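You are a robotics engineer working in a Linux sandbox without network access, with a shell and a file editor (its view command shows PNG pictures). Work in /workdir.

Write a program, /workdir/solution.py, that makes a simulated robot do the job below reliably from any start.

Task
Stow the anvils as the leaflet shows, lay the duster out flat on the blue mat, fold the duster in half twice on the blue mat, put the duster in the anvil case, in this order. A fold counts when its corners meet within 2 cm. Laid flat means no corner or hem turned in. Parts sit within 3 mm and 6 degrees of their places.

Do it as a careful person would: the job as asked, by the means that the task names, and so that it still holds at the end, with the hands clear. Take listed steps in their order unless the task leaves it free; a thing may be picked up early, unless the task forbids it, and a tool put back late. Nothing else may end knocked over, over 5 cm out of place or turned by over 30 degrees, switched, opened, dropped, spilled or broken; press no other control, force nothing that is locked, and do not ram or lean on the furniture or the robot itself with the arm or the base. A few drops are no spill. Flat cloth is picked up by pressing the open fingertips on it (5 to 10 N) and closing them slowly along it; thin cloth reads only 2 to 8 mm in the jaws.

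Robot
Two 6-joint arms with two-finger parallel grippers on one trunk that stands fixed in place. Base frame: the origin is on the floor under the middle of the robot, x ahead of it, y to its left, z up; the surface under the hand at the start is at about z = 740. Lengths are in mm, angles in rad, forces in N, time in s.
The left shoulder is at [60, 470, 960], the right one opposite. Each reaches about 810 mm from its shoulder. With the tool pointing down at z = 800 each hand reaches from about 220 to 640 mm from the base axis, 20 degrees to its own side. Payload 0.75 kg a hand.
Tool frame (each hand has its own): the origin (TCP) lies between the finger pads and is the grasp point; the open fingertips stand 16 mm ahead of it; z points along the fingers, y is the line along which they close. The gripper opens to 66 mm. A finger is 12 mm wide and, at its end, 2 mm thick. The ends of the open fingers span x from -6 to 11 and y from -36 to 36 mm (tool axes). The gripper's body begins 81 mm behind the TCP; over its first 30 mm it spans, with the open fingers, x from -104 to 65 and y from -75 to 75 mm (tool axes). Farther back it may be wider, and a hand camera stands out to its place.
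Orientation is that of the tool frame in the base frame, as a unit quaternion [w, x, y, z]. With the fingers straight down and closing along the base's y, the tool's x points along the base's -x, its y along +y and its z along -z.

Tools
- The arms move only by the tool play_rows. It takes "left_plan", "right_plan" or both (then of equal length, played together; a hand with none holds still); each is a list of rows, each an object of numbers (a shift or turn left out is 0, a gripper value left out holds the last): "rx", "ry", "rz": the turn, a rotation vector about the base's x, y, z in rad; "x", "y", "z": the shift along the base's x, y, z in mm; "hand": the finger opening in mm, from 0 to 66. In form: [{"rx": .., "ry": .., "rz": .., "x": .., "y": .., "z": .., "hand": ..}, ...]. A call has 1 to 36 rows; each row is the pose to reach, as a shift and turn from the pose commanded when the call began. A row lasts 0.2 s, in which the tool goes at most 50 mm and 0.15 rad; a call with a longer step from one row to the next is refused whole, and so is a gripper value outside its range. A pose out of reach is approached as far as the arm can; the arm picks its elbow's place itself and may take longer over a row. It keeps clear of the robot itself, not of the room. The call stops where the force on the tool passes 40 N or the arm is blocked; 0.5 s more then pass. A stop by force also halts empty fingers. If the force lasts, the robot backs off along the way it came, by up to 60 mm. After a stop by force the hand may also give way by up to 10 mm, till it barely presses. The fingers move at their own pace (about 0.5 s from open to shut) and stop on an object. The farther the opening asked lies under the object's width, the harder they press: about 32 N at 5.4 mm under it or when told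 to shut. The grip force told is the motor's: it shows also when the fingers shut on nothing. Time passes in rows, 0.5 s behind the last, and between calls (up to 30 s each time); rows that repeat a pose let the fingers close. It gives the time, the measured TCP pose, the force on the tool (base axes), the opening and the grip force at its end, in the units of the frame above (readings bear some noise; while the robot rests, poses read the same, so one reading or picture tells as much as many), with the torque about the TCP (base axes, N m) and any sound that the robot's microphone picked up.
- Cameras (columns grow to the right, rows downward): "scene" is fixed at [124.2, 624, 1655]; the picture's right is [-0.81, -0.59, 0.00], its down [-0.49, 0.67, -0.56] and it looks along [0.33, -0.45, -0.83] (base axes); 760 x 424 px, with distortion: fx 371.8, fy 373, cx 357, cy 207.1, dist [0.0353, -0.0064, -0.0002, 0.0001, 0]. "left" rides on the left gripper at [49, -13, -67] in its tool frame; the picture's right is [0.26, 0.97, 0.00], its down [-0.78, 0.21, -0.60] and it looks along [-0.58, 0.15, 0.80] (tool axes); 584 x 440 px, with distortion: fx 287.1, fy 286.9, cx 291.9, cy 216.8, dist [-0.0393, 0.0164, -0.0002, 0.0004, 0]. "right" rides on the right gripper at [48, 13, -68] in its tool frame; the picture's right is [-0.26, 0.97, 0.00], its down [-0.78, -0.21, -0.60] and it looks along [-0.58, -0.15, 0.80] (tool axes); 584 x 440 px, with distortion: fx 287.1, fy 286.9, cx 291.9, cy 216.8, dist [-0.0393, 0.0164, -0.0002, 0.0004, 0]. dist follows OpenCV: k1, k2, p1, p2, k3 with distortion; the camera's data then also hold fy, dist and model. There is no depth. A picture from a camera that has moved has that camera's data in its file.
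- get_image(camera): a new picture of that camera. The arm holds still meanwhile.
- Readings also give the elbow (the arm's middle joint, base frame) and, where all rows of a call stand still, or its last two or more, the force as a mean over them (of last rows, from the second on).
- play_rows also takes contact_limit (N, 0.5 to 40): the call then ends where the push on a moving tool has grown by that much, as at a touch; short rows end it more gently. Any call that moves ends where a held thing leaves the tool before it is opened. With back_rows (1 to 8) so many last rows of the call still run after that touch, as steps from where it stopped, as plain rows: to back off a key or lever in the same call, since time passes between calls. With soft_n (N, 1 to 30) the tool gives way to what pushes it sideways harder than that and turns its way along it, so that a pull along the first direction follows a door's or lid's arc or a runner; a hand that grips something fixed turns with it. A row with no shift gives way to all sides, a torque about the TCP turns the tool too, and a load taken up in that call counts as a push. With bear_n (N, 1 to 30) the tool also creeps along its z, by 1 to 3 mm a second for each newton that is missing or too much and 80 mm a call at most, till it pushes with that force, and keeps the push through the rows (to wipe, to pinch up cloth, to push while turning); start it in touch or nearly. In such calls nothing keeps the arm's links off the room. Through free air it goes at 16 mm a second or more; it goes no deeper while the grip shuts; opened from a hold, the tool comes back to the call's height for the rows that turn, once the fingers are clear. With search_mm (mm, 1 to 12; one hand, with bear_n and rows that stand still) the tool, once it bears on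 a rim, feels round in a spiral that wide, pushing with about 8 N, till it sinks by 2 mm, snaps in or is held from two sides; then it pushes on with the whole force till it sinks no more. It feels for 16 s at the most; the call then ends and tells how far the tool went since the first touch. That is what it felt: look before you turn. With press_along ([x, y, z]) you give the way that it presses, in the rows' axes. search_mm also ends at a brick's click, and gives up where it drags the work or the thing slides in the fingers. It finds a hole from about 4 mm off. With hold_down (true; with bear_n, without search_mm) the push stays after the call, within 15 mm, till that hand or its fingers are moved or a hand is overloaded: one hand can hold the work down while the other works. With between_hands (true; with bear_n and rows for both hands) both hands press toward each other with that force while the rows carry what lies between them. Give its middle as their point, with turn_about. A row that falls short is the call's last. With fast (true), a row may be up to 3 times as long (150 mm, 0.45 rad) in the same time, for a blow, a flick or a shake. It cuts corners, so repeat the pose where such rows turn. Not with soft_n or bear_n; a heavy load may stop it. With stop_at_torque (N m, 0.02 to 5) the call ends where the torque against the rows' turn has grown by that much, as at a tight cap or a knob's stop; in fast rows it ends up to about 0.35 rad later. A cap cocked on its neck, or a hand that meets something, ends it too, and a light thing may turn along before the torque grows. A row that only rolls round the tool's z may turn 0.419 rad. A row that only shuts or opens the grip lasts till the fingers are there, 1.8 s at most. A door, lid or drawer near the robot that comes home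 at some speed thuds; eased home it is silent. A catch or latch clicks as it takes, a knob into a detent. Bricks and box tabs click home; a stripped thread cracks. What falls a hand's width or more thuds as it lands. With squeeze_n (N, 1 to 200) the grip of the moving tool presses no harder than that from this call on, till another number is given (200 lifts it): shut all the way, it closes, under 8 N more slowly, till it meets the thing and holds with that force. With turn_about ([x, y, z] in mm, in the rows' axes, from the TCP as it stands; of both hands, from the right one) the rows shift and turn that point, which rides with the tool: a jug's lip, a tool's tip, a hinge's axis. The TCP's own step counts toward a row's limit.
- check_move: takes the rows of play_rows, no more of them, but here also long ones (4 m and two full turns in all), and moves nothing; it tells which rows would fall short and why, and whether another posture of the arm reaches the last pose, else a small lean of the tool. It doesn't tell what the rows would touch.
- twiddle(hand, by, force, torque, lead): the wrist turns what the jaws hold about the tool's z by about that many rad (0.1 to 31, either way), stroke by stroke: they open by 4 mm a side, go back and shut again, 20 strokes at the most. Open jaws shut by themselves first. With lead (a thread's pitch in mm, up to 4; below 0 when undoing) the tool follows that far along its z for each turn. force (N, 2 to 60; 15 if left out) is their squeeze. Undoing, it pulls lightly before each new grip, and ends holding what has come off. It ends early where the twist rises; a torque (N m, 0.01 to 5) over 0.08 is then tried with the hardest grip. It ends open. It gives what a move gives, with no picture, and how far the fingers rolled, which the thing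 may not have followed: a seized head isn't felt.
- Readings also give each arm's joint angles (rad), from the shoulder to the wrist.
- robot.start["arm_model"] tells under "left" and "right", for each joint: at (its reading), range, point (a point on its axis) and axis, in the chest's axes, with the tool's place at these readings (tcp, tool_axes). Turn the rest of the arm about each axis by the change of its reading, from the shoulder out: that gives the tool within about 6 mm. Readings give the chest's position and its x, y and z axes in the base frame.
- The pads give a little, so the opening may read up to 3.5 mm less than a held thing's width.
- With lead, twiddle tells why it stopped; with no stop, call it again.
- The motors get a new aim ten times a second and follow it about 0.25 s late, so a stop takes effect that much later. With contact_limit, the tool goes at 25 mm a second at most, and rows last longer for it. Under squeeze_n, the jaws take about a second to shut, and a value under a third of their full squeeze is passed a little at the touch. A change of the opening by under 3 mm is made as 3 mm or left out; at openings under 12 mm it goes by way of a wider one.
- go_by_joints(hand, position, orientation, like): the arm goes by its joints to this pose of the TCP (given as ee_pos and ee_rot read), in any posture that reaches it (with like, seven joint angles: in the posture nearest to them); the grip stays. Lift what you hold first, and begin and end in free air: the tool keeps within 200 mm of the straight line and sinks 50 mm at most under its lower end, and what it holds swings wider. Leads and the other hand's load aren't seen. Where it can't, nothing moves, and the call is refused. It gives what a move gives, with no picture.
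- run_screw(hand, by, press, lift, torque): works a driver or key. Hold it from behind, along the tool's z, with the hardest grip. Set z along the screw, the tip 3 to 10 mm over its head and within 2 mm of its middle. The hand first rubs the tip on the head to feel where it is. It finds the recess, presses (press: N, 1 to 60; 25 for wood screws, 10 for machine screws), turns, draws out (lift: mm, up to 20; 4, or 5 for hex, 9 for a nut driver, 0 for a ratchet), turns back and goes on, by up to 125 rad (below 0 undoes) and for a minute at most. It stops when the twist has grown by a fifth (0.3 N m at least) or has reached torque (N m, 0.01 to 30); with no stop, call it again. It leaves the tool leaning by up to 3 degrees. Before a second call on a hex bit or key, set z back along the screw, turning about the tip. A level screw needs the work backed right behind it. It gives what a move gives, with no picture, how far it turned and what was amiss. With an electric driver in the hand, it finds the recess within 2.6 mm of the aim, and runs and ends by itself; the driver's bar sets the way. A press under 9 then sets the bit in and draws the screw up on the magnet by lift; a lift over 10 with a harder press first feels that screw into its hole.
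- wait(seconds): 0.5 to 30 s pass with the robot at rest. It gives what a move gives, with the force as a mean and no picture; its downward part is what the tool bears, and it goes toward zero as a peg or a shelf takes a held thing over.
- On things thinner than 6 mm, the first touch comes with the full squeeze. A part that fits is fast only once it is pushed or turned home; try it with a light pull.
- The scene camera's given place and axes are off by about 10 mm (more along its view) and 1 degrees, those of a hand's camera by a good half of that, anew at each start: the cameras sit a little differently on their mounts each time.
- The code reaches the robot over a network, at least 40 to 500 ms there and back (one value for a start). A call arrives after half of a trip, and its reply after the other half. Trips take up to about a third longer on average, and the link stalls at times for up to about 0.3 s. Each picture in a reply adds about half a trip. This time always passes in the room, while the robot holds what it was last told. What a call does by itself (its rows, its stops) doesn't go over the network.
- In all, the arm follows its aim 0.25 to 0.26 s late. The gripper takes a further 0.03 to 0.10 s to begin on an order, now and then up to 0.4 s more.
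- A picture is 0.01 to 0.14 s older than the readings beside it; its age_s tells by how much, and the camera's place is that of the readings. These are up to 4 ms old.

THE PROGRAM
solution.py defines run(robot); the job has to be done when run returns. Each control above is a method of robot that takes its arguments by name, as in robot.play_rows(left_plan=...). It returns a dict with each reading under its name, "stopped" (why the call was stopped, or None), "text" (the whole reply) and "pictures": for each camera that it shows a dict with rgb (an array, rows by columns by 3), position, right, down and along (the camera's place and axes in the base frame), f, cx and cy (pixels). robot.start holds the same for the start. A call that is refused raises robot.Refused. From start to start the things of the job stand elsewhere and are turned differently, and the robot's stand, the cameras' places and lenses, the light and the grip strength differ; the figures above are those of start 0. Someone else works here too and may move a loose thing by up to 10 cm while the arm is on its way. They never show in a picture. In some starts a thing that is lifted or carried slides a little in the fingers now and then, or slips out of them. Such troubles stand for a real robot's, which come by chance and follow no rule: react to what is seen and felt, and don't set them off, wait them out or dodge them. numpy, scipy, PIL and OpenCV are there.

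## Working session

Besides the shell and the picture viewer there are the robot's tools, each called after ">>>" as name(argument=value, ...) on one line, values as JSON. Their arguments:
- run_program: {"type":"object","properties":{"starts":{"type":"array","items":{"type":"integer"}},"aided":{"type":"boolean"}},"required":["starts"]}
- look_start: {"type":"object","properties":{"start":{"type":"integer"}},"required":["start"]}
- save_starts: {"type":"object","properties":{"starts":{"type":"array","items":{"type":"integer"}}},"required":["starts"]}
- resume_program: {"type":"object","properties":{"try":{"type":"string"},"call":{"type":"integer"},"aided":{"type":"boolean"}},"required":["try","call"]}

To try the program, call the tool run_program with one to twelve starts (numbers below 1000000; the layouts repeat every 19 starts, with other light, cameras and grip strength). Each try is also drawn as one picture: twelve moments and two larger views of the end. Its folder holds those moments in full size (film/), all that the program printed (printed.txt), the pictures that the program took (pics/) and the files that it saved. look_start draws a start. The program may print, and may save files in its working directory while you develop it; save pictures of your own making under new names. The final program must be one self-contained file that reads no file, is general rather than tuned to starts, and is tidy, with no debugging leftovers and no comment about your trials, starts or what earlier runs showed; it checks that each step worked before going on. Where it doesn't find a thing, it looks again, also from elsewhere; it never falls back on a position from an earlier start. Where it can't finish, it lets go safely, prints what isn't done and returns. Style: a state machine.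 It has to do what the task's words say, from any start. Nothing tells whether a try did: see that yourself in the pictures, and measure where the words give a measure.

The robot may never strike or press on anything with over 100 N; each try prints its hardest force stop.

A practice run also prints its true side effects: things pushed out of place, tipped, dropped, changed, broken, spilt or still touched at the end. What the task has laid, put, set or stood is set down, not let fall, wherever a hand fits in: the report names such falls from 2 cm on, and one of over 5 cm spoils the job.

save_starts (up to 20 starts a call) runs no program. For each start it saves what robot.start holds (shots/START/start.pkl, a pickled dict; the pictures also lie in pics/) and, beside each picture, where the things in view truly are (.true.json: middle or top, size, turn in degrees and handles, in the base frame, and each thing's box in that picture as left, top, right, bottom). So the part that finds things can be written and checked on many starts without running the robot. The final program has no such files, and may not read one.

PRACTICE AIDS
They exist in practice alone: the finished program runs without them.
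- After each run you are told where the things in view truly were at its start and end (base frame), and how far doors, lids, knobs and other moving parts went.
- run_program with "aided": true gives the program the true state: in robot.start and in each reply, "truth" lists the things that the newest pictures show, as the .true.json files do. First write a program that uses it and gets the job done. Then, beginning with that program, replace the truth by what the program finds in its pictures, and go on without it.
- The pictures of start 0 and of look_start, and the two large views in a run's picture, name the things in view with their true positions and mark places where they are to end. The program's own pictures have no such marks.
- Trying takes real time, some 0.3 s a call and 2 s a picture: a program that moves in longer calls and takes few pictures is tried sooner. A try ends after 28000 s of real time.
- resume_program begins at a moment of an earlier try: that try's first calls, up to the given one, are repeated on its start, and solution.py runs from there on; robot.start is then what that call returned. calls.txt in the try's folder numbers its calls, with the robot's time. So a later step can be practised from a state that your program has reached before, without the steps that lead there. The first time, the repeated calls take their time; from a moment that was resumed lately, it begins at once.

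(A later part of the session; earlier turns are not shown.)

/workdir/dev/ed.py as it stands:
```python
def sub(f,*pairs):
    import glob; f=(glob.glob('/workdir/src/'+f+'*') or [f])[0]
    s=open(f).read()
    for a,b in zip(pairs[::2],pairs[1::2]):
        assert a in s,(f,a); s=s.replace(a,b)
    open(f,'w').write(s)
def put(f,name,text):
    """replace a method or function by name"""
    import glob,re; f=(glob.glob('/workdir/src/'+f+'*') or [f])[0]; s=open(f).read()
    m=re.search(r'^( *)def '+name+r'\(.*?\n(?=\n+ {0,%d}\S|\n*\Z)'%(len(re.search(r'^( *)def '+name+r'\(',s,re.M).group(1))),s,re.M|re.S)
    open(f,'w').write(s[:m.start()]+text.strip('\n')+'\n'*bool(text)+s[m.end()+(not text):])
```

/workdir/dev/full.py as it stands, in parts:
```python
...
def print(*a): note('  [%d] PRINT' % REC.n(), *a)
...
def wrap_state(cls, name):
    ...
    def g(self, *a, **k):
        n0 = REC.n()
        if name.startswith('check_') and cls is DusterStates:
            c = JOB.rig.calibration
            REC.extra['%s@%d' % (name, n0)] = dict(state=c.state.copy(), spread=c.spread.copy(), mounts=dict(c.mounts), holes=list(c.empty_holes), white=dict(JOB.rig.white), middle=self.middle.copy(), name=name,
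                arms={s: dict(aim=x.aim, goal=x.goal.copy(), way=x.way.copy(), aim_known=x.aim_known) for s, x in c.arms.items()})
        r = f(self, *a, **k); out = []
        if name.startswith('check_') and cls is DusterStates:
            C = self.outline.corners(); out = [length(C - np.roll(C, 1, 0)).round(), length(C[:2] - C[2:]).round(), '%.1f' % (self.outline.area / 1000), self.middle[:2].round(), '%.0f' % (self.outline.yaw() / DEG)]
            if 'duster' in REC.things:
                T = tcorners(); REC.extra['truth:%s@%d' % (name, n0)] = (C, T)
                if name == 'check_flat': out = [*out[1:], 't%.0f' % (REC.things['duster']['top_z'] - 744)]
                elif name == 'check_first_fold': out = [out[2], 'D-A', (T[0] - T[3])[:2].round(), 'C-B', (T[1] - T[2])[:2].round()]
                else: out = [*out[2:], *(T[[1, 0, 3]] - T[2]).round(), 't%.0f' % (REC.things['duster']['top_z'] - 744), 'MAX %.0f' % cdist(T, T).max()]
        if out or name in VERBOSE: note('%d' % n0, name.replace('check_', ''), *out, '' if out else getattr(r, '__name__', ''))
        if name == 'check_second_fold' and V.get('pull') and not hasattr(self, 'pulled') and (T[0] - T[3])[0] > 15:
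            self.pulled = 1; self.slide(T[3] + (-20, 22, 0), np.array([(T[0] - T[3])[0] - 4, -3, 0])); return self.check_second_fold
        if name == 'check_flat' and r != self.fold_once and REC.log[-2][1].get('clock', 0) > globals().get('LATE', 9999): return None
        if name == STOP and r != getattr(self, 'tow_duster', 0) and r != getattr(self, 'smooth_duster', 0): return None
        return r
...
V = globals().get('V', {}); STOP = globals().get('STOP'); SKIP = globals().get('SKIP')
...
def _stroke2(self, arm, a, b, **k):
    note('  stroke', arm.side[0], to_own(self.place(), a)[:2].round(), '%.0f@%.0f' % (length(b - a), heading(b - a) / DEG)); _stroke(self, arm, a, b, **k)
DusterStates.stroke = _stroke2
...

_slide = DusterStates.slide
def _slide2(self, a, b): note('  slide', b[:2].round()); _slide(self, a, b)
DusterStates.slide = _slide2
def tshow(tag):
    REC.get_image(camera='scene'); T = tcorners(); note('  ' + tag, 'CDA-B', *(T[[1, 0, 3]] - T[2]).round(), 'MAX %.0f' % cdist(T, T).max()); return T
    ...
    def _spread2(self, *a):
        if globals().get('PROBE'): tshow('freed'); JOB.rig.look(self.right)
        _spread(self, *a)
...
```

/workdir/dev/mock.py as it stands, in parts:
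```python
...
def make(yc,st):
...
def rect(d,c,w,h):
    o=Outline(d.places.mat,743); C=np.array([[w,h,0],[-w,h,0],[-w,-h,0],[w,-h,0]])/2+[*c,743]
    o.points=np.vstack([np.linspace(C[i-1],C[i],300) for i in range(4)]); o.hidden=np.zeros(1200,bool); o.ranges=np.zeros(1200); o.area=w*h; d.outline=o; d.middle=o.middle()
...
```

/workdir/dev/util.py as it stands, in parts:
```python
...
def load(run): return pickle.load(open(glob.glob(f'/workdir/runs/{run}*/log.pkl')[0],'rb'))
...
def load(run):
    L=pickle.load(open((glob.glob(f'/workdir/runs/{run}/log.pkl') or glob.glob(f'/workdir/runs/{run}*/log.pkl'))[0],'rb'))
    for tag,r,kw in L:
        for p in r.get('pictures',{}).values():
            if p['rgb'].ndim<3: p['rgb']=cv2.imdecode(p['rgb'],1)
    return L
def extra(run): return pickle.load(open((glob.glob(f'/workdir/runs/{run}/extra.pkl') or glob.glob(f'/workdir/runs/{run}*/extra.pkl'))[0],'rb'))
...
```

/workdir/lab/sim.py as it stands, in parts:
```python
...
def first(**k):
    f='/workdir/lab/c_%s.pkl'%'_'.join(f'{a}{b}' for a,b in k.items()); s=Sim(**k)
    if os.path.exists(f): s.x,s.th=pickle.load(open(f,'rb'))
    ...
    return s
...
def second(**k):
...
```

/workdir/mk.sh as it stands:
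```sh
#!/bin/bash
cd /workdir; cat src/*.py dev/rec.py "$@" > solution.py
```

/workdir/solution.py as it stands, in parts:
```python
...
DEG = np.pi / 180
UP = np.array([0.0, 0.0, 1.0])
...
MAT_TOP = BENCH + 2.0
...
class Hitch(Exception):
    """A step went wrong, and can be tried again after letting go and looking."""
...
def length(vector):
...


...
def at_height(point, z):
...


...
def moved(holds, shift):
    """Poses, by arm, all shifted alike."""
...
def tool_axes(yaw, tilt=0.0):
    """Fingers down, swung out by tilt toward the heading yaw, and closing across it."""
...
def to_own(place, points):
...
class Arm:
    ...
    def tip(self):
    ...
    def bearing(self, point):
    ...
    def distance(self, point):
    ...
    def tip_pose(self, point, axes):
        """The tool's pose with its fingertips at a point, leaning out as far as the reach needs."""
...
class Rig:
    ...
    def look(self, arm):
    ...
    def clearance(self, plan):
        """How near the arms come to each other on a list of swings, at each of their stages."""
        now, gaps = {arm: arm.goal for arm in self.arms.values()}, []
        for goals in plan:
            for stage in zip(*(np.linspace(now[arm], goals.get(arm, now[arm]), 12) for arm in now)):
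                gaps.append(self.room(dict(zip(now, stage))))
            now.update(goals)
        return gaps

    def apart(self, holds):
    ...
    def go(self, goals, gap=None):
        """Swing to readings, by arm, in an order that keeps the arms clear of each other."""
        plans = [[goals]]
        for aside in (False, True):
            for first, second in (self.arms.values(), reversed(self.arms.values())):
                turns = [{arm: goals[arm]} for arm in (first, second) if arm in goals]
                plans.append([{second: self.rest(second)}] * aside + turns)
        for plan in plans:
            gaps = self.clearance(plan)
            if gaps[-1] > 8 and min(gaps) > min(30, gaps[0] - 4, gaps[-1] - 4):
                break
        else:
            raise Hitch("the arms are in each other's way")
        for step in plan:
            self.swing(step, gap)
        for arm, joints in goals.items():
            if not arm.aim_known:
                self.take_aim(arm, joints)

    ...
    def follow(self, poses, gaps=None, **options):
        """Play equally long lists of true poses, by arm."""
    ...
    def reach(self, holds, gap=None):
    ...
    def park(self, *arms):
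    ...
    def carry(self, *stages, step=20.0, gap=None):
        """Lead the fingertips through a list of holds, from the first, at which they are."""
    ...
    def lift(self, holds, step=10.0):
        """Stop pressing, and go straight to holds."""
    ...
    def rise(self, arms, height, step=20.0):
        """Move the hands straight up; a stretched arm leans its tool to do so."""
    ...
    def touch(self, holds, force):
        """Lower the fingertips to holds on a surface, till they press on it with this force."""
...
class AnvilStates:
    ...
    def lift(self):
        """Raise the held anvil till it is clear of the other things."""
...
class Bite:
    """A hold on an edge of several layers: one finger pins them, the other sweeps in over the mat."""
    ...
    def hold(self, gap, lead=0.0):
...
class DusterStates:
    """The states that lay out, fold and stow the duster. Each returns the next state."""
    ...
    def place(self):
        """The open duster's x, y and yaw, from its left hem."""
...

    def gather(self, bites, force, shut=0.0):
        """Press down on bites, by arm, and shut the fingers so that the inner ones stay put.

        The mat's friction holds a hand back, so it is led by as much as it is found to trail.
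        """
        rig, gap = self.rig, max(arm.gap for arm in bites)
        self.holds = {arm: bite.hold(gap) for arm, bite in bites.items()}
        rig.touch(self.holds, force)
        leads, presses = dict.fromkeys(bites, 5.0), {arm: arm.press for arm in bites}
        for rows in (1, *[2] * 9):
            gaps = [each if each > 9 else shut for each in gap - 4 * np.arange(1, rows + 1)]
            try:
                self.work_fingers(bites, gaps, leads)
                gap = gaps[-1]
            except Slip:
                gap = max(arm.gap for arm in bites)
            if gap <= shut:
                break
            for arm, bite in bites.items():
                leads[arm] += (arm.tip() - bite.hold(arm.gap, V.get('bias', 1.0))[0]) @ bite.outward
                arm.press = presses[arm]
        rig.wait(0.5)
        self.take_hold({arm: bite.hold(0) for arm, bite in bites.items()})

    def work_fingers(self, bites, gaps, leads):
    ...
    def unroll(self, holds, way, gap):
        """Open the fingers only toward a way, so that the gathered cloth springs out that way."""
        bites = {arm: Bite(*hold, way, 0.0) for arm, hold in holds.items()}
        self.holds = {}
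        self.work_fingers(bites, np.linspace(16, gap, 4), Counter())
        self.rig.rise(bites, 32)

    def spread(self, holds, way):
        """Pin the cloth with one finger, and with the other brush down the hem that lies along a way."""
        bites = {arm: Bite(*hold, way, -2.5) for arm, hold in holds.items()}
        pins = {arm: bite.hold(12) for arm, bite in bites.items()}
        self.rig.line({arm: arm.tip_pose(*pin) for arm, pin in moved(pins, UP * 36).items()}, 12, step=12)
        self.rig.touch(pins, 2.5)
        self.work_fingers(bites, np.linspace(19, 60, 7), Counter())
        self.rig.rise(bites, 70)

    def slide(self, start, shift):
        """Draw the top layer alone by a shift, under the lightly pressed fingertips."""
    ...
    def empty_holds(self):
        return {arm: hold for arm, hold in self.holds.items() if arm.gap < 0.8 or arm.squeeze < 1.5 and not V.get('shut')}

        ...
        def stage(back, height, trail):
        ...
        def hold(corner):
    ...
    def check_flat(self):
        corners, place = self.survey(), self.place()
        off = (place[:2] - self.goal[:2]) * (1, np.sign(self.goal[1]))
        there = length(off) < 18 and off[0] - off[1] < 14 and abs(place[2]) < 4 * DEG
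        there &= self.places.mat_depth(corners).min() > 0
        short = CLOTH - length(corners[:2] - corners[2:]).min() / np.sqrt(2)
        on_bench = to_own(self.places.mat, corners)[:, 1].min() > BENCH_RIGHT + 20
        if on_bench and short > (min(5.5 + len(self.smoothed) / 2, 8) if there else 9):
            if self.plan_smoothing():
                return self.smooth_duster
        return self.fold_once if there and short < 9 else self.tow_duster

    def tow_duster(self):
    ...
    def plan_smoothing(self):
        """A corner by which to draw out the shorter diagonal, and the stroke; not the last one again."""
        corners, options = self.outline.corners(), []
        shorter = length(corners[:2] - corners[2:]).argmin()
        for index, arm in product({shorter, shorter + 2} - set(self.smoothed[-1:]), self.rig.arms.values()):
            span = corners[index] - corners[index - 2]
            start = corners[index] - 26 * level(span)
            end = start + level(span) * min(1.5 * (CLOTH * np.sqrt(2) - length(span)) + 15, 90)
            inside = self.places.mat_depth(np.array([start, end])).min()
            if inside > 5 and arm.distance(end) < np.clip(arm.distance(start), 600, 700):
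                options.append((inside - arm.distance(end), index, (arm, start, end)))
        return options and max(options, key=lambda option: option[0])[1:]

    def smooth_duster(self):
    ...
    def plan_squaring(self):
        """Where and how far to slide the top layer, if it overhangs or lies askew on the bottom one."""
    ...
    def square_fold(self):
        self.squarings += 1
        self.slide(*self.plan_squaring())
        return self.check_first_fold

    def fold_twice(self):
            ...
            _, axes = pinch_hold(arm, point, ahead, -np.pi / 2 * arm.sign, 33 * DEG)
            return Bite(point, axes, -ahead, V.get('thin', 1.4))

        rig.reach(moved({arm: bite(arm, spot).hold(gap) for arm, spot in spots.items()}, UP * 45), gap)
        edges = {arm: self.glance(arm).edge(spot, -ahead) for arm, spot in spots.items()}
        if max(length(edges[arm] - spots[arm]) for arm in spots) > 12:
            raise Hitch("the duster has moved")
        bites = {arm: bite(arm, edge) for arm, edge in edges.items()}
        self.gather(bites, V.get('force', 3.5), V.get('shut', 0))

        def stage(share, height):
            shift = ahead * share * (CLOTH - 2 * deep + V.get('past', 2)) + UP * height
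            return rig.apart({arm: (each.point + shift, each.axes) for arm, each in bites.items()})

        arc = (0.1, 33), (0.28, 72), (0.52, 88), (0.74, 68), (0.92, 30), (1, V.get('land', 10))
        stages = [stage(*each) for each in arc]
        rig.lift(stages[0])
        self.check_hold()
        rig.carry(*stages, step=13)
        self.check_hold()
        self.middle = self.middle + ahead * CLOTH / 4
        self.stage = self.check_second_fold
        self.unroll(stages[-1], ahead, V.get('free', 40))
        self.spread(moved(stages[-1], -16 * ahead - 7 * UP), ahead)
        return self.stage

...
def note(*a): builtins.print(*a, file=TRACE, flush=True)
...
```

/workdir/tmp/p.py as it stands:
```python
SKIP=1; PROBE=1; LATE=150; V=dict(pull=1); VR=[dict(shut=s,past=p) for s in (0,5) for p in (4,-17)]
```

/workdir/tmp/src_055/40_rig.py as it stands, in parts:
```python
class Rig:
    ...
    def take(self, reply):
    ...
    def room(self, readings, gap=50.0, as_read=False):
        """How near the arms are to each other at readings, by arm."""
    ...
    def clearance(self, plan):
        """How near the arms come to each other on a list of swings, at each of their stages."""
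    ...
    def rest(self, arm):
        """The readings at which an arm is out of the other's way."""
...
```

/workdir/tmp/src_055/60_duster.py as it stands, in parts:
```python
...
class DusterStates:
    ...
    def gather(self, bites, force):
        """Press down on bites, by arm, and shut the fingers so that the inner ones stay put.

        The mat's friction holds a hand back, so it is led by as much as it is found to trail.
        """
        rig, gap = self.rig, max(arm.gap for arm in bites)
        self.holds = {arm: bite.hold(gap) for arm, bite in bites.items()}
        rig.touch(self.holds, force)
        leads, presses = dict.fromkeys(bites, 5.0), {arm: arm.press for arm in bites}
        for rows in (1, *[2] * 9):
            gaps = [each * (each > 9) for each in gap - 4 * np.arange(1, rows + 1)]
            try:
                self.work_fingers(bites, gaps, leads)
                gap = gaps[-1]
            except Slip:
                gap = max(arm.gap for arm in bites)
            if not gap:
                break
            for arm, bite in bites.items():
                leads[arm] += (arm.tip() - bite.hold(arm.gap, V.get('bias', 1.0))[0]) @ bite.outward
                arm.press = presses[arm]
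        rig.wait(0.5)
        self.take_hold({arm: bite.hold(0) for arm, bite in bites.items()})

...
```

```bash
cd /workdir && cat calls.py; python calls.py 056_start50 38 68; sed -n 1,292p src/30_arm.py | grep -n "def command" -A32
```

```text
import sys,pickle,glob,numpy as np
np.set_printoptions(precision=0,suppress=True)
L=pickle.load(open(glob.glob(f'/workdir/runs/{sys.argv[1]}/log.pkl')[0],'rb'))
for n in range(int(sys.argv[2]),int(sys.argv[3])+1):
    t,x,k=L[n]
    if 'right_ee_pos' not in x: continue
    S=[s[:-5] for s in k if 'plan' in s]
    print(n,t[:4],'%.0f'%x['clock'],*[f"{s[0]}{len(k[s+'_plan'])} {np.array(x[s+'_ee_pos']).round().astype(int)} F{np.array(x[s+'_force']).round().astype(int)} g{x[s+'_finger_gap']:.1f}" for s in S], x.get('sound') or '')
38 play 83 l16 [ 328  296 1046] F[ 7 -4  2] g65.9 
39 play 85 r9 [ 311 -114 1068] F[ -8 -10  -6] g65.9 
41 play 88 r7 [ 270   13 1068] F[-3 -4 -2] g65.9 
43 play 93 r13 [ 315 -306 1043] F[8 5 3] g65.9 
44 play 97 l16 [544   7 802] F[-14  12   2] g0.0 
45 play 99 l7 [543   7 758] F[-10  10  11] g0.0 
46 play 102 l7 [556  22 759] F[-3 -3  7] g0.0 
47 play 103 l5 [571  44 806] F[ 2 -1 -5] g0.0 
48 play 107 l15 [ 330  296 1046] F[ 6 -4  1] g65.5 
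49 play 110 r9 [ 318 -111 1069] F[ -8 -11  -7] g65.9 
51 play 112 r7 [ 273   13 1068] F[ -7 -16  -8] g65.9 
53 play 117 r13 [ 314 -305 1045] F[8 6 4] g65.9 
54 play 121 l16 [548   7 804] F[-13  12   2] g0.0 
55 play 123 l7 [547   7 758] F[-1  1  9] g0.0 
56 play 125 l7 [561  24 758] F[-1 -4  4] g0.0 
57 play 127 l5 [575  42 809] F[ 9 -7 -6] g0.0 
58 play 131 l16 [ 330  296 1048] F[ 6 -5  2] g65.9 
59 play 133 r9 [ 320 -111 1068] F[ -7 -12  -7] g65.9 
61 play 136 r7 [ 271   17 1068] F[ -7 -15  -7] g65.9 
63 play 141 r13 [ 314 -307 1044] F[7 5 4] g65.9 
64 play 145 l16 [554  13 803] F[-14  13   2] g0.0 
65 play 147 l7 [552  12 758] F[-2  1  9] g0.0 
66 play 148 l6 [556  16 758] F[ 5 -9  3] g0.0 
67 play 150 l5 [577  39 811] F[ 13 -10  -5] g0.0 
68 play 154 l16 [ 328  297 1046] F[ 7 -5  2] g65.9 
162:    def command(self, joints):
163-        """Make these readings the goal; the pose to command leads it by sag and friction."""
164-        self.way = np.clip(self.way + (joints - self.goal) / 0.001, -1, 1)
165-        self.goal = joints
166-        load = self.gravity(joints, self.press)
167-        lead = (self.DRAG + self.DRAG_BY_LOAD * abs(load)) * self.way - self.SAG * load
168-        return self.chain(joints + lead)[:2]
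169-
170-
171-class Calibration:
172-    """Learns the arms' errors and the places of mat and case from the edges in each picture."""
173-
174-    def __init__(self, start):
175-        size = len(Arm.SPREAD)
176-        self.state = np.zeros(2 * size + 6)
177-        self.part = {"left": slice(0, size), "right": slice(size, 2 * size)}
178-        self.part.update(mat=slice(2 * size, 2 * size + 3), case=slice(2 * size + 3, None))
179-        self.spread = None
180-        self.arms = {side: Arm(side, start, self.state[self.part[side]]) for side in SIDES}
181-        self.mat = self.state[self.part["mat"]]
182-        self.case = self.state[self.part["case"]]
183-        self.empty_holes = list(HOLE_Y)
184-        self.mounts = {}
185-
186-    def begin(self, side, view):
187-        """Begin anew from a picture of the mat and the case; returns whether it shows both."""
188-        self.state[:] = 0
189-        self.spread = np.diag(np.r_[Arm.SPREAD, Arm.SPREAD, [20.0, 20.0, 0.06] * 2] ** 2)
190-        tray = FELT, FELT_TOP, CASE_WALL - CASE_BACK, BLOCK_FRONT, CASE_HALF - CASE_WALL
191-        block = WOOD, BLOCK_TOP, BLOCK_FRONT, CASE_BACK, CASE_HALF
192-        self.mat[:], mat_score = locate(view, [(BLUE, MAT_TOP, -MAT_HALF, MAT_HALF, MAT_HALF)])
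193-        self.case[:], case_score = locate(view, [tray, block])
194-        return mat_score > 0.2 and case_score > 0.45 and self.update(side, view) > 200
```

```bash
cd /workdir && cat > tmp/s1.py <<'E'
import sys; sys.path.insert(0,'/workdir/dev')
from util import *
rows=[]
for d in sorted(glob.glob('runs/05[3-9]*')):
    L=pickle.load(open(d+'/log.pkl','rb'))
    def tr(rng):
        for n in rng:
            for t in L[n][1].get('truth') or []:
                if t['name']=='duster' and L[n][0]=='get_image': return np.array(t['own_corners'])[:,:2]
    for n,(k,r,kw) in enumerate(L):
        S=[s for s in kw if 'plan' in s]
        if len(S)==1 and kw[S[0]][-1].get('hand')==0 and len(kw[S[0]])>5:
            s=S[0][:-5]; P=[]; m=n+1
            while m<len(L) and L[m][0]=='play_rows' and L[m][1][s+'_ee_pos'][2]<770: P.append((np.array(L[m][1][s+'_ee_pos'][:2]),L[m][1][s+'_force'][2],L[m][2][S[0]][-1])); m+=1
            a,b=tr(range(n,0,-1)),tr(range(m,len(L)))
            if len(P)<2 or b is None or np.ptp(a[:,1])<220: continue
            t=P[-1][0]-P[0][0]; c=np.array([P[-1][2]['x'],P[-1][2]['y']]); u=c/np.linalg.norm(c); i=np.linalg.norm(a-P[0][0],axis=1).argmin()
            if np.linalg.norm(a[i]-P[0][0])<55: rows.append((s=='left',i,np.degrees(np.arctan2(u[1],u[0])),np.linalg.norm(c),t@u,(b-a)[i]@u,P[-2][1]))
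R=np.array(rows)
for s in (0,1):
  for i in (2,3):
    for lo,hi in((0,55),(55,110),(110,400)):
        m=(R[:,0]==s)&(R[:,1]==i)&(R[:,3]>lo)&(R[:,3]<=hi)
        if m.sum()>1: q=R[m]; print('RL'[s],'DCBA'[i],lo,m.sum(),'dir %.0f'%q[:,2].mean(),'lag %.0f+-%.0f'%((q[:,3]-q[:,4]).mean(),(q[:,3]-q[:,4]).std()),'slip %.0f+-%.0f'%((q[:,4]-q[:,5]).mean(),(q[:,4]-q[:,5]).std()),'F %.0f'%q[:,6].mean())
E
python tmp/s1.py
```

```text
R B 0 3 dir 27 lag 6+-1 slip 1+-2 F 8
R A 0 5 dir 124 lag 12+-5 slip -1+-3 F 10
R A 55 8 dir 103 lag 13+-5 slip -1+-2 F 10
R A 110 7 dir 107 lag 11+-5 slip -3+-7 F 9
L B 0 24 dir 53 lag 20+-7 slip 1+-6 F 9
L B 55 7 dir 61 lag 24+-9 slip -1+-7 F 9
L B 110 11 dir 75 lag 18+-9 slip -4+-3 F 8
L A 0 21 dir 109 lag 1+-2 slip 5+-7 F 9
L A 55 44 dir 144 lag 2+-2 slip 18+-25 F 9
L A 110 18 dir 150 lag 3+-4 slip 12+-30 F 9
```

```bash
cd /workdir && cat > tmp/s2.py <<'E'
import sys; sys.path.insert(0,'/workdir/dev')
from mock import *
for r,n in (('056_start10',56),('056_start29',58),('056_start48',67)):
    L=pickle.load(open(f'/workdir/runs/{r}/log.pkl','rb')); X=extra(r); m=max(k for k in X if isinstance(k,int) and k<n)
    print(len(L[n][2]['left_plan']),[l for l in L[n][1]['text'].split('\n') if 'reach' in l])
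    rig,d=make(-25,X[m]['state'])
    for s,a in rig.arms.items(): a.goal=X[m]['arms'][s]['goal']
    rig.take(L[n][1]); G={a:a.joints for a in rig.arms.values()}
    print(np.round(rig.clearance([G])), [round(rig.room({a:a.goal+(G[a]-a.goal)*s for a in G},36,True)) for s in np.linspace(0,1,12)])
E
python tmp/s2.py
```

```text
17 ['left hand out of reach, approached as far as the arm can: row 13 (row 13: the arm would meet the other arm; short by 4.0 mm and 0.0 rad)']
[149. 127. 106.  86.  71.  58.  44.  37.  33.  20.  23.  34.] [144, 122, 100, 81, 68, 50, 34, 30, 15, 5, 10, 17]
17 ['left hand out of reach, approached as far as the arm can: row 13 (row 13: the arm would meet the other arm; short by 5.0 mm and 0.0 rad)']
[152. 120.  90.  64.  48.  28.  11.  17.  13.   7.  22.  37.] [154, 123, 93, 65, 47, 28, 8, 9, -2, -12, 1, 17]
17 ['left hand out of reach, approached as far as the arm can: row 13 (row 13: the arm would meet the other arm; short by 11.0 mm and 0.017 rad)']
[140. 110.  82.  58.  41.  24.  10.  13.  16.   6.  15.  32.] [143, 113, 84, 58, 43, 25, 7, 9, 2, -13, -1, 13]
```

```bash
cd /workdir && cat >> tmp/s2.py <<'E'
    l,rr=rig.arms.values(); print(list(L[n][2]),list(L[n-1][2]),list(L[n-2][2]))
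    for first,second in((l,rr),(rr,l)):
        for tag,frm in(('',second.goal),('rest',rig.rest(second))):
            print(' ',first.side,'first',tag,[round(rig.room({first:G[first],second:frm+(G[second]-frm)*s})) for s in np.linspace(.5,1,8)],[round(rig.room({first:G[first],second:frm+(G[second]-frm)*s},4,True)) for s in np.linspace(.5,1,8)])
    print('  both',[round(rig.room({a:a.goal+(G[a]-a.goal)*s for a in G},4,True)) for s in np.linspace(.5,1,8)])
E
python tmp/s2.py | grep -v "^\[\|^17"
```

```text
  left first  [2, 7, 18, 28, 23, 23, 28, 34] [5, 4, 18, 18, 9, 7, 12, 17]
  left first rest [70, 61, 56, 49, 48, 54, 45, 34] [75, 59, 46, 40, 40, 42, 29, 17]
  right first  [138, 116, 97, 76, 53, 35, 32, 34] [128, 104, 81, 59, 40, 26, 17, 17]
  right first rest [138, 116, 97, 76, 53, 35, 32, 34] [128, 104, 81, 59, 40, 26, 17, 17]
  both [41, 31, 30, 17, 6, 3, 11, 17]
  left first  [2, 2, 7, 18, 15, 18, 27, 37] [3, 2, 8, 10, 2, 0, 8, 17]
  left first rest [71, 65, 59, 56, 56, 62, 49, 37] [72, 58, 48, 43, 44, 43, 29, 17]
  right first  [138, 115, 96, 76, 55, 39, 37, 37] [127, 104, 80, 59, 40, 27, 18, 17]
  right first rest [138, 115, 96, 76, 55, 39, 37, 37] [127, 104, 81, 59, 40, 27, 17, 17]
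  both [23, 11, 7, 1, -12, -5, 5, 17]
  left first  [1, 5, 5, 11, 8, 12, 22, 32] [2, 2, 2, 3, -5, -5, 4, 13]
  left first rest [73, 64, 58, 51, 51, 56, 44, 32] [76, 60, 48, 41, 43, 40, 27, 13]
  right first  [136, 112, 92, 78, 58, 40, 33, 32] [129, 107, 84, 62, 42, 28, 16, 13]
  right first rest [136, 112, 92, 78, 58, 40, 33, 32] [129, 106, 84, 62, 42, 28, 16, 13]
  both [22, 10, 8, 6, -10, -11, 0, 13]
```

```bash
cd /workdir && python tmp/s2.py | grep "_plan"; sed -n 1,161p src/30_arm.py
```

```text
['left_plan'] ['right_plan'] ['camera']
['left_plan'] ['right_plan'] ['camera']
['left_plan'] ['right_plan'] ['camera']
# ---------------------------------------------------------------- the arms


class Arm:
    """One arm's kinematics, as read and as it truly is."""

    JOINTS = [0, 1, 3, 4, 5, 6]
    # From the shoulder to the wrist with the elbow still bent, and from there to the fingertips.
    REACH, HAND = 588.0, 215.7
    # Spread of the errors: joint zeros, tool shift and turn, base shift and turn, two links.
    SPREAD = np.r_[
        0.01, 0.01, 0.01, 0.045, 0.045, 0.05, [1.0] * 3, [0.005] * 3,
        6.0, 4.0, 4.0, 0.006, 0.008, 0.01, 0.8, 0.8,
    ]  # fmt: skip
    # How far each joint gives under gravity (rad per N m), and how far friction makes it trail.
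    SAG = np.array([0.0, 2.75, 2.5, 25.0, 8.0, 0.0]) * 1e-3
    DRAG = np.array([3.0, 2.7, 8.0, 3.0, 3.5, 3.0]) * 1e-3
    DRAG_BY_LOAD = np.array([0.0, 1.67, 0.0, 0.0, 0.0, 0.0]) * 1e-3
    # What the joints' friction adds to the upward force that is read on the way down.
    FRICTION = 3.5

    def __init__(self, side, start, errors):
        model = start["arm_model"][side]
        chest = np.round(start["chest position"])
        self.side = side
        self.sign = 1 if side == "left" else -1
        self.errors = errors
        self.zero = np.array(model["at"])[self.JOINTS]
        self.limits = np.array(model["range"])[self.JOINTS]
        self.pivots = np.array(model["point"])[self.JOINTS] + chest
        self.axles = unit(np.array(model["axis"])[self.JOINTS])
        self.tcp = np.array(model["tcp"]) + chest
        self.tool = turn(turn_of(np.array(model["tool_axes"]).T))
        self.shoulder = self.pivots[1]
        self.read(start)
        self.lose_aim()

    def read(self, reply):
        self.joints = np.array(reply[self.side + "_joint angles"])[self.JOINTS]
        self.force = np.array(reply[self.side + "_force"])
        self.gap = reply[self.side + "_finger_gap"]
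        self.squeeze = reply[self.side + "_grasp_force"]

    def lose_aim(self):
        """Take the measured pose for the commanded one, as the robot does after a stop."""
        self.goal = self.joints.copy()
        self.way = np.zeros(6)
        self.press = 0.0
        self.aim = self.chain(self.joints)[:2]
        self.aim_known = False

    def chain(self, joints):
        """The tool's place and axes and each joint's pivot and axle, without errors."""
        axes, shift, pivots, axles = np.eye(3), np.zeros(3), [], []
        for pivot, axle, angle in zip(self.pivots, self.axles, joints - self.zero):
            pivots.append(axes @ pivot + shift)
            axles.append(axes @ axle)
            axes = axes @ turn(axle * angle)
            shift = pivots[-1] - axes @ pivot
        return axes @ self.tcp + shift, axes @ self.tool, np.array(pivots), np.array(axles)

    def true_chain(self, joints):
        errors = self.errors
        place, axes, pivots, axles = self.chain(joints + errors[:6])
        links = unit(pivots[[2, 4]] - pivots[[1, 2]])
        place = place + errors[18:20] @ links + axes @ errors[6:9]
        lean = turn(errors[15:18])
        shift = self.shoulder + errors[12:15] - lean @ self.shoulder
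        axes = lean @ axes @ turn(errors[9:12])
        return lean @ place + shift, axes, pivots @ lean.T + shift, axles @ lean.T

    def pose(self, joints=None):
        """Where the tool truly is, at the present or at given readings."""
        return self.true_chain(self.joints if joints is None else joints)[:2]

    def tip(self):
        place, axes = self.pose()
        return place + axes @ TIP

    def body(self, joints, gap, as_read=False):
        """The centres and radii of balls that stand for the gripper and the arm."""
        place, axes, pivots, _ = self.chain(joints) if as_read else self.true_chain(joints)
        own = [box_points(*box) for box in GRIPPER_BOXES]
        for sign in (-1, 1):
            tip = TIP + (0, sign * gap / 2, 0)
            own += [np.linspace(tip, (x, sign * (gap / 2 + 42), -78), 8) for x in (-36, 15)]
        gripper = np.vstack(own) @ axes.T + place
        links = np.linspace(pivots[[1, 2]], pivots[[2, 4]], 12).reshape(-1, 3)[6:]
        return np.vstack([gripper, links]), np.repeat([0.0, 36.0], [len(gripper), len(links)])

    def error_slopes(self, point):
        """How each error shifts a point that rides on the tool, and turns the tool."""
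        place, axes, pivots, axles = self.true_chain(self.joints)

        def about(ways, centre):
            return np.c_[np.cross(ways, point - centre), ways]

        def along(ways):
            return np.c_[ways, np.zeros_like(ways)]

        links = unit(pivots[[2, 4]] - pivots[[1, 2]])
        return np.vstack(
            [about(axles, pivots), along(axes.T), about(axes.T, place), along(np.eye(3)),
             about(np.eye(3), self.shoulder), along(links)]
        ).T  # fmt: skip

    def bearing(self, point):
        return heading(np.asarray(point)[:2] - self.shoulder[:2])

    def distance(self, point):
        return length(np.asarray(point)[:2] - self.shoulder[:2])

    def spare(self, point, axes):
        """How much reach is left with the fingertips at a point; a low wrist reaches less far."""
        wrist = point - self.HAND * axes[:, 2] - self.shoulder - self.errors[12:15]
        return self.REACH + 0.3 * min(wrist[2], 0) - length(wrist)

    def tip_pose(self, point, axes):
        """The tool's pose with its fingertips at a point, leaning out as far as the reach needs."""
        swing = unit(np.cross(axes[:, 2], point - self.shoulder))
        leans = np.linspace(0, 54 * DEG, 10)
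        spares = [self.spare(point, turn(swing * lean) @ axes) for lean in leans]
        axes = turn(swing * np.interp(0, np.maximum.accumulate(spares), leans)) @ axes
        return point + UP * 5 * abs(axes[2, 0]) - axes @ TIP, axes

    def solve(self, place, axes, seed=None):
        """The readings at which the tool truly has this pose, or None if it is out of reach."""
        if seed is None:
            swing = self.bearing(place)
            roll = wrap(heading(np.cross(axes[:, 1], UP)) - swing)
            sign = self.axles[0, 2]
            seed = [sign * swing, 0.4, 1.5, 0.0, 1.1, -sign * roll]
        joints = np.array(seed, float)
        for _ in range(40):
            here, now, pivots, axles = self.true_chain(joints)
            miss = np.r_[place - here, 250 * turn_of(axes @ now.T)]
            if length(miss) < 0.03:
                return joints
            slopes = np.c_[np.cross(axles, here - pivots), 250 * axles]
            step = np.linalg.solve(slopes @ slopes.T + 20 * np.eye(6), slopes @ miss)
            joints += step * min(1.0, 0.35 / abs(step).max())
            joints = np.clip(joints, self.limits[:, 0] + 0.03, self.limits[:, 1] - 0.03)
        return None

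    @staticmethod
    def at_ease(joints):
        """Whether a posture keeps clear of the stretched elbow and the straight wrist."""
        return joints is not None and joints[2] > 0.55 and joints[4] > 0.25 and abs(joints[3]) < 2.2

    def gravity(self, joints, support=0.0):
        """The torque on each joint, in N m, of the arm's weight and a support under the tips."""
        place, axes, pivots, axles = self.chain(joints)
        centres = np.array(
            [pivots[1], 0.3 * pivots[1] + 0.7 * pivots[2], pivots[2:4].mean(axis=0),
             pivots[3:5].mean(axis=0), pivots[4:6].mean(axis=0), place - axes @ [12, 0, 105]]
        )  # fmt: skip
        pull = -9.81e-3 * np.array([0.0, 0.8, 0.33, 0.41, 0.12, 0.6])
        levers = np.array([pull[j:] @ (centres[j:] - pivots[j]) for j in range(6)])
        levers += 1e-3 * support * (place + axes @ TIP - pivots)
        return (np.cross(levers, UP) * axles).sum(axis=1)
```

```bash
cd /workdir && cat > tmp/e.py <<'E'
import sys; sys.path.insert(0,'dev')
from ed import *
sub('40',"""        for plan in plans:
            gaps = self.clearance(plan)
            if gaps[-1] > 8 and min(gaps) > min(30, gaps[0] - 4, gaps[-1] - 4):
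                break
        else:
            raise Hitch("the arms are in each other's way")
""","""
        def crowding(plan):
            return (np.maximum(48 - self.clearance(plan), 0) ** 2).sum() + 10 * (len(plan) - 1)

        plan = min(plans, key=crowding) if crowding([goals]) else [goals]
        gaps = self.clearance(plan)
        if gaps[-1] < 8 or gaps.min() < min(30, gaps[0] - 4, gaps[-1] - 4):
            raise Hitch("the arms are in each other's way")
""","        return gaps\n","        return np.array(gaps)\n")
sub('60',"gaps = [each if each > 9 else shut for each in","gaps = [each * (each > 9) for each in","if gap <= shut:","if not gap:",", shut=0.0","",", V.get('shut', 0))",")"," and not V.get('shut')","",
"""        if on_bench and short > (min(5.5 + len(self.smoothed) / 2, 8) if there else 9):
            if self.plan_smoothing():
                return self.smooth_duster
        return self.fold_once if there and short < 9 else self.tow_duster""",
"""        if on_bench and short > min(8 + 0.7 * len(self.smoothed), 11.5) and self.plan_smoothing():
            return self.smooth_duster
        return self.fold_once if there and short < 11.5 else self.tow_duster""",
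"length(span)) + 15, 90)","length(span)) + 12, 90)",
"""        self.squarings += 1
        self.slide(*self.plan_squaring())
""","""        start, shift = self.plan_squaring()
        self.squarings += 1
        arm = min((self.left, self.right), key=lambda arm: arm.distance(start))
        self.stroke(arm, start, start + shift, force=3.0, step=6)
""",
"V.get('past', 2)","V.get('past', -5)",
"self.spread(moved(stages[-1], -16 * ahead - 7 * UP), ahead)","self.spread(moved(stage(1, 3), -16 * ahead), ahead)",
"self.rig.rise(bites, 32)","self.rig.rise(bites, 42 - V.get('land', 10))",
"""        self.work_fingers(bites, np.linspace(19, 60, 7), Counter())
""","""        rows = [(19, 0, -2.5), (26, 0, -1), (32, 0, 0), (32, 0, 0), (25, 2, 0), (18, 4, 0), (12, 5, 0), (12, 5, 0)] * V.get('crimp', 1)
        rows += [(gap, 5, -2.5) for gap in range(20, 61, 8)]
        poses = {arm: [arm.tip_pose(*Bite(point + by * way, axes, way, thick).hold(gap)) for gap, by, thick in rows] for arm, (point, axes) in holds.items()}
        self.rig.follow(poses, [row[0] for row in rows])
""","self.rig.touch(pins, 2.5)","self.rig.touch(pins, 3.0)")
put('60','slide','')
put('60','stroke','''
    def stroke(self, arm, start, end, force=4.5, step=10.0):
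        """Slide the top layer under the shut fingertips; the hand is led on by as much as it trails."""
        start, shift = at_height(start, MAT_TOP), at_height(end - start, 0)
        trailing = -6 * DEG if arm.distance(end) > arm.distance(start) else 6 * DEG
        holds = {arm: (start, tool_axes(arm.bearing(start) - 0.3 * arm.sign, trailing))}
        self.rig.park(self.left if arm is self.right else self.right)
        self.rig.reach(moved(holds, UP * 50), 0)
        self.rig.touch(holds, force)
        end, led, lack = arm.tip() + shift, holds, shift
        for _ in range(3):
            self.rig.carry(led, moved(led, lack), step=step)
            led, lack = moved(led, lack), at_height(end - arm.tip(), 0)
            if length(lack) < step / 3:
                break
        self.rig.lift(moved(holds, shift + UP * 50), step=20)
''')
sub('/workdir/dev/full.py',"""_slide = DusterStates.slide
def _slide2(self, a, b): note('  slide', b[:2].round()); _slide(self, a, b)
DusterStates.slide = _slide2
""","","self.slide(T[3] + (-20, 22, 0), np.array([(T[0] - T[3])[0] - 4, -3, 0]))","self.stroke(self.right, T[3] + (-20, 22, 0), T[3] + (-24 + (T[0] - T[3])[0], 19, 0), force=3, step=6)",
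"to_own(self.place(), a)[:2].round(),","(to_own(self.place(), a) if 'force' not in k else a - self.middle)[:2].round(),",
"tshow('freed'); JOB.rig.look(self.right)","tshow('freed')","= 14, 2","= 18, 3")
E
python tmp/e.py; echo "SKIP=1; PROBE=1; LATE=270; V=dict(); VS={(1,4,6,9,14,0):dict(land=22),(9,0):dict(crimp=0)}" > tmp/p.py; ./mk.sh tmp/p.py dev/full.py; cat >> dev/mock.py <<'E'
  rig,d=make(-25,X[61]['state']); rect(d,(444,-70),282,137); print(d.plan_squaring()); d.square_fold(); print(d.plan_squaring()); rect(d,(480,-250),282,282); d.tow_duster(); d.smooth_duster()
E
python dev/mock.py | tail -6; python -m pyflakes solution.py 2>&1 | head -5
```

```text
25 stow_duster {'jump': -7, 'plat': 122, 'case': 12, 'elbow': 52, 'wrist': 27, 'leaf': 134, 'room': 315}
75 fold_once {'jump': -9, 'plat': 18, 'case': 148, 'elbow': 37, 'wrist': 36, 'leaf': 121, 'room': 39}
75 fold_twice {'jump': -10, 'plat': 51, 'case': 109, 'elbow': 43, 'wrist': 17, 'leaf': 96, 'room': 28}
75 stow_duster {'jump': -6, 'plat': 122, 'case': 12, 'elbow': 52, 'wrist': 28, 'leaf': 134, 'room': 315}
(array([444. , -41.5,   0. ]), array([0., 7., 0.]))
None
python3.13: No module named pyflakesTraceback (most recent call last):
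  File "/workdir/dev/mock.py", line 30, in <module>
    rig,d=make(-25,X[61]['state']); rect(d,(444,-70),282,137); print(d.plan_squaring()); d.square_fold(); print(d.plan_squaring()); rect(d,(480,-250),282,282); d.tow_duster(); d.smooth_duster()
                                                                                                                                                                                ~~~~~~~~~~~~~~~^^
  File "<string>", line 1863, in smooth_duster
ValueError: not enough values to unpack (expected 2, got 0)
```

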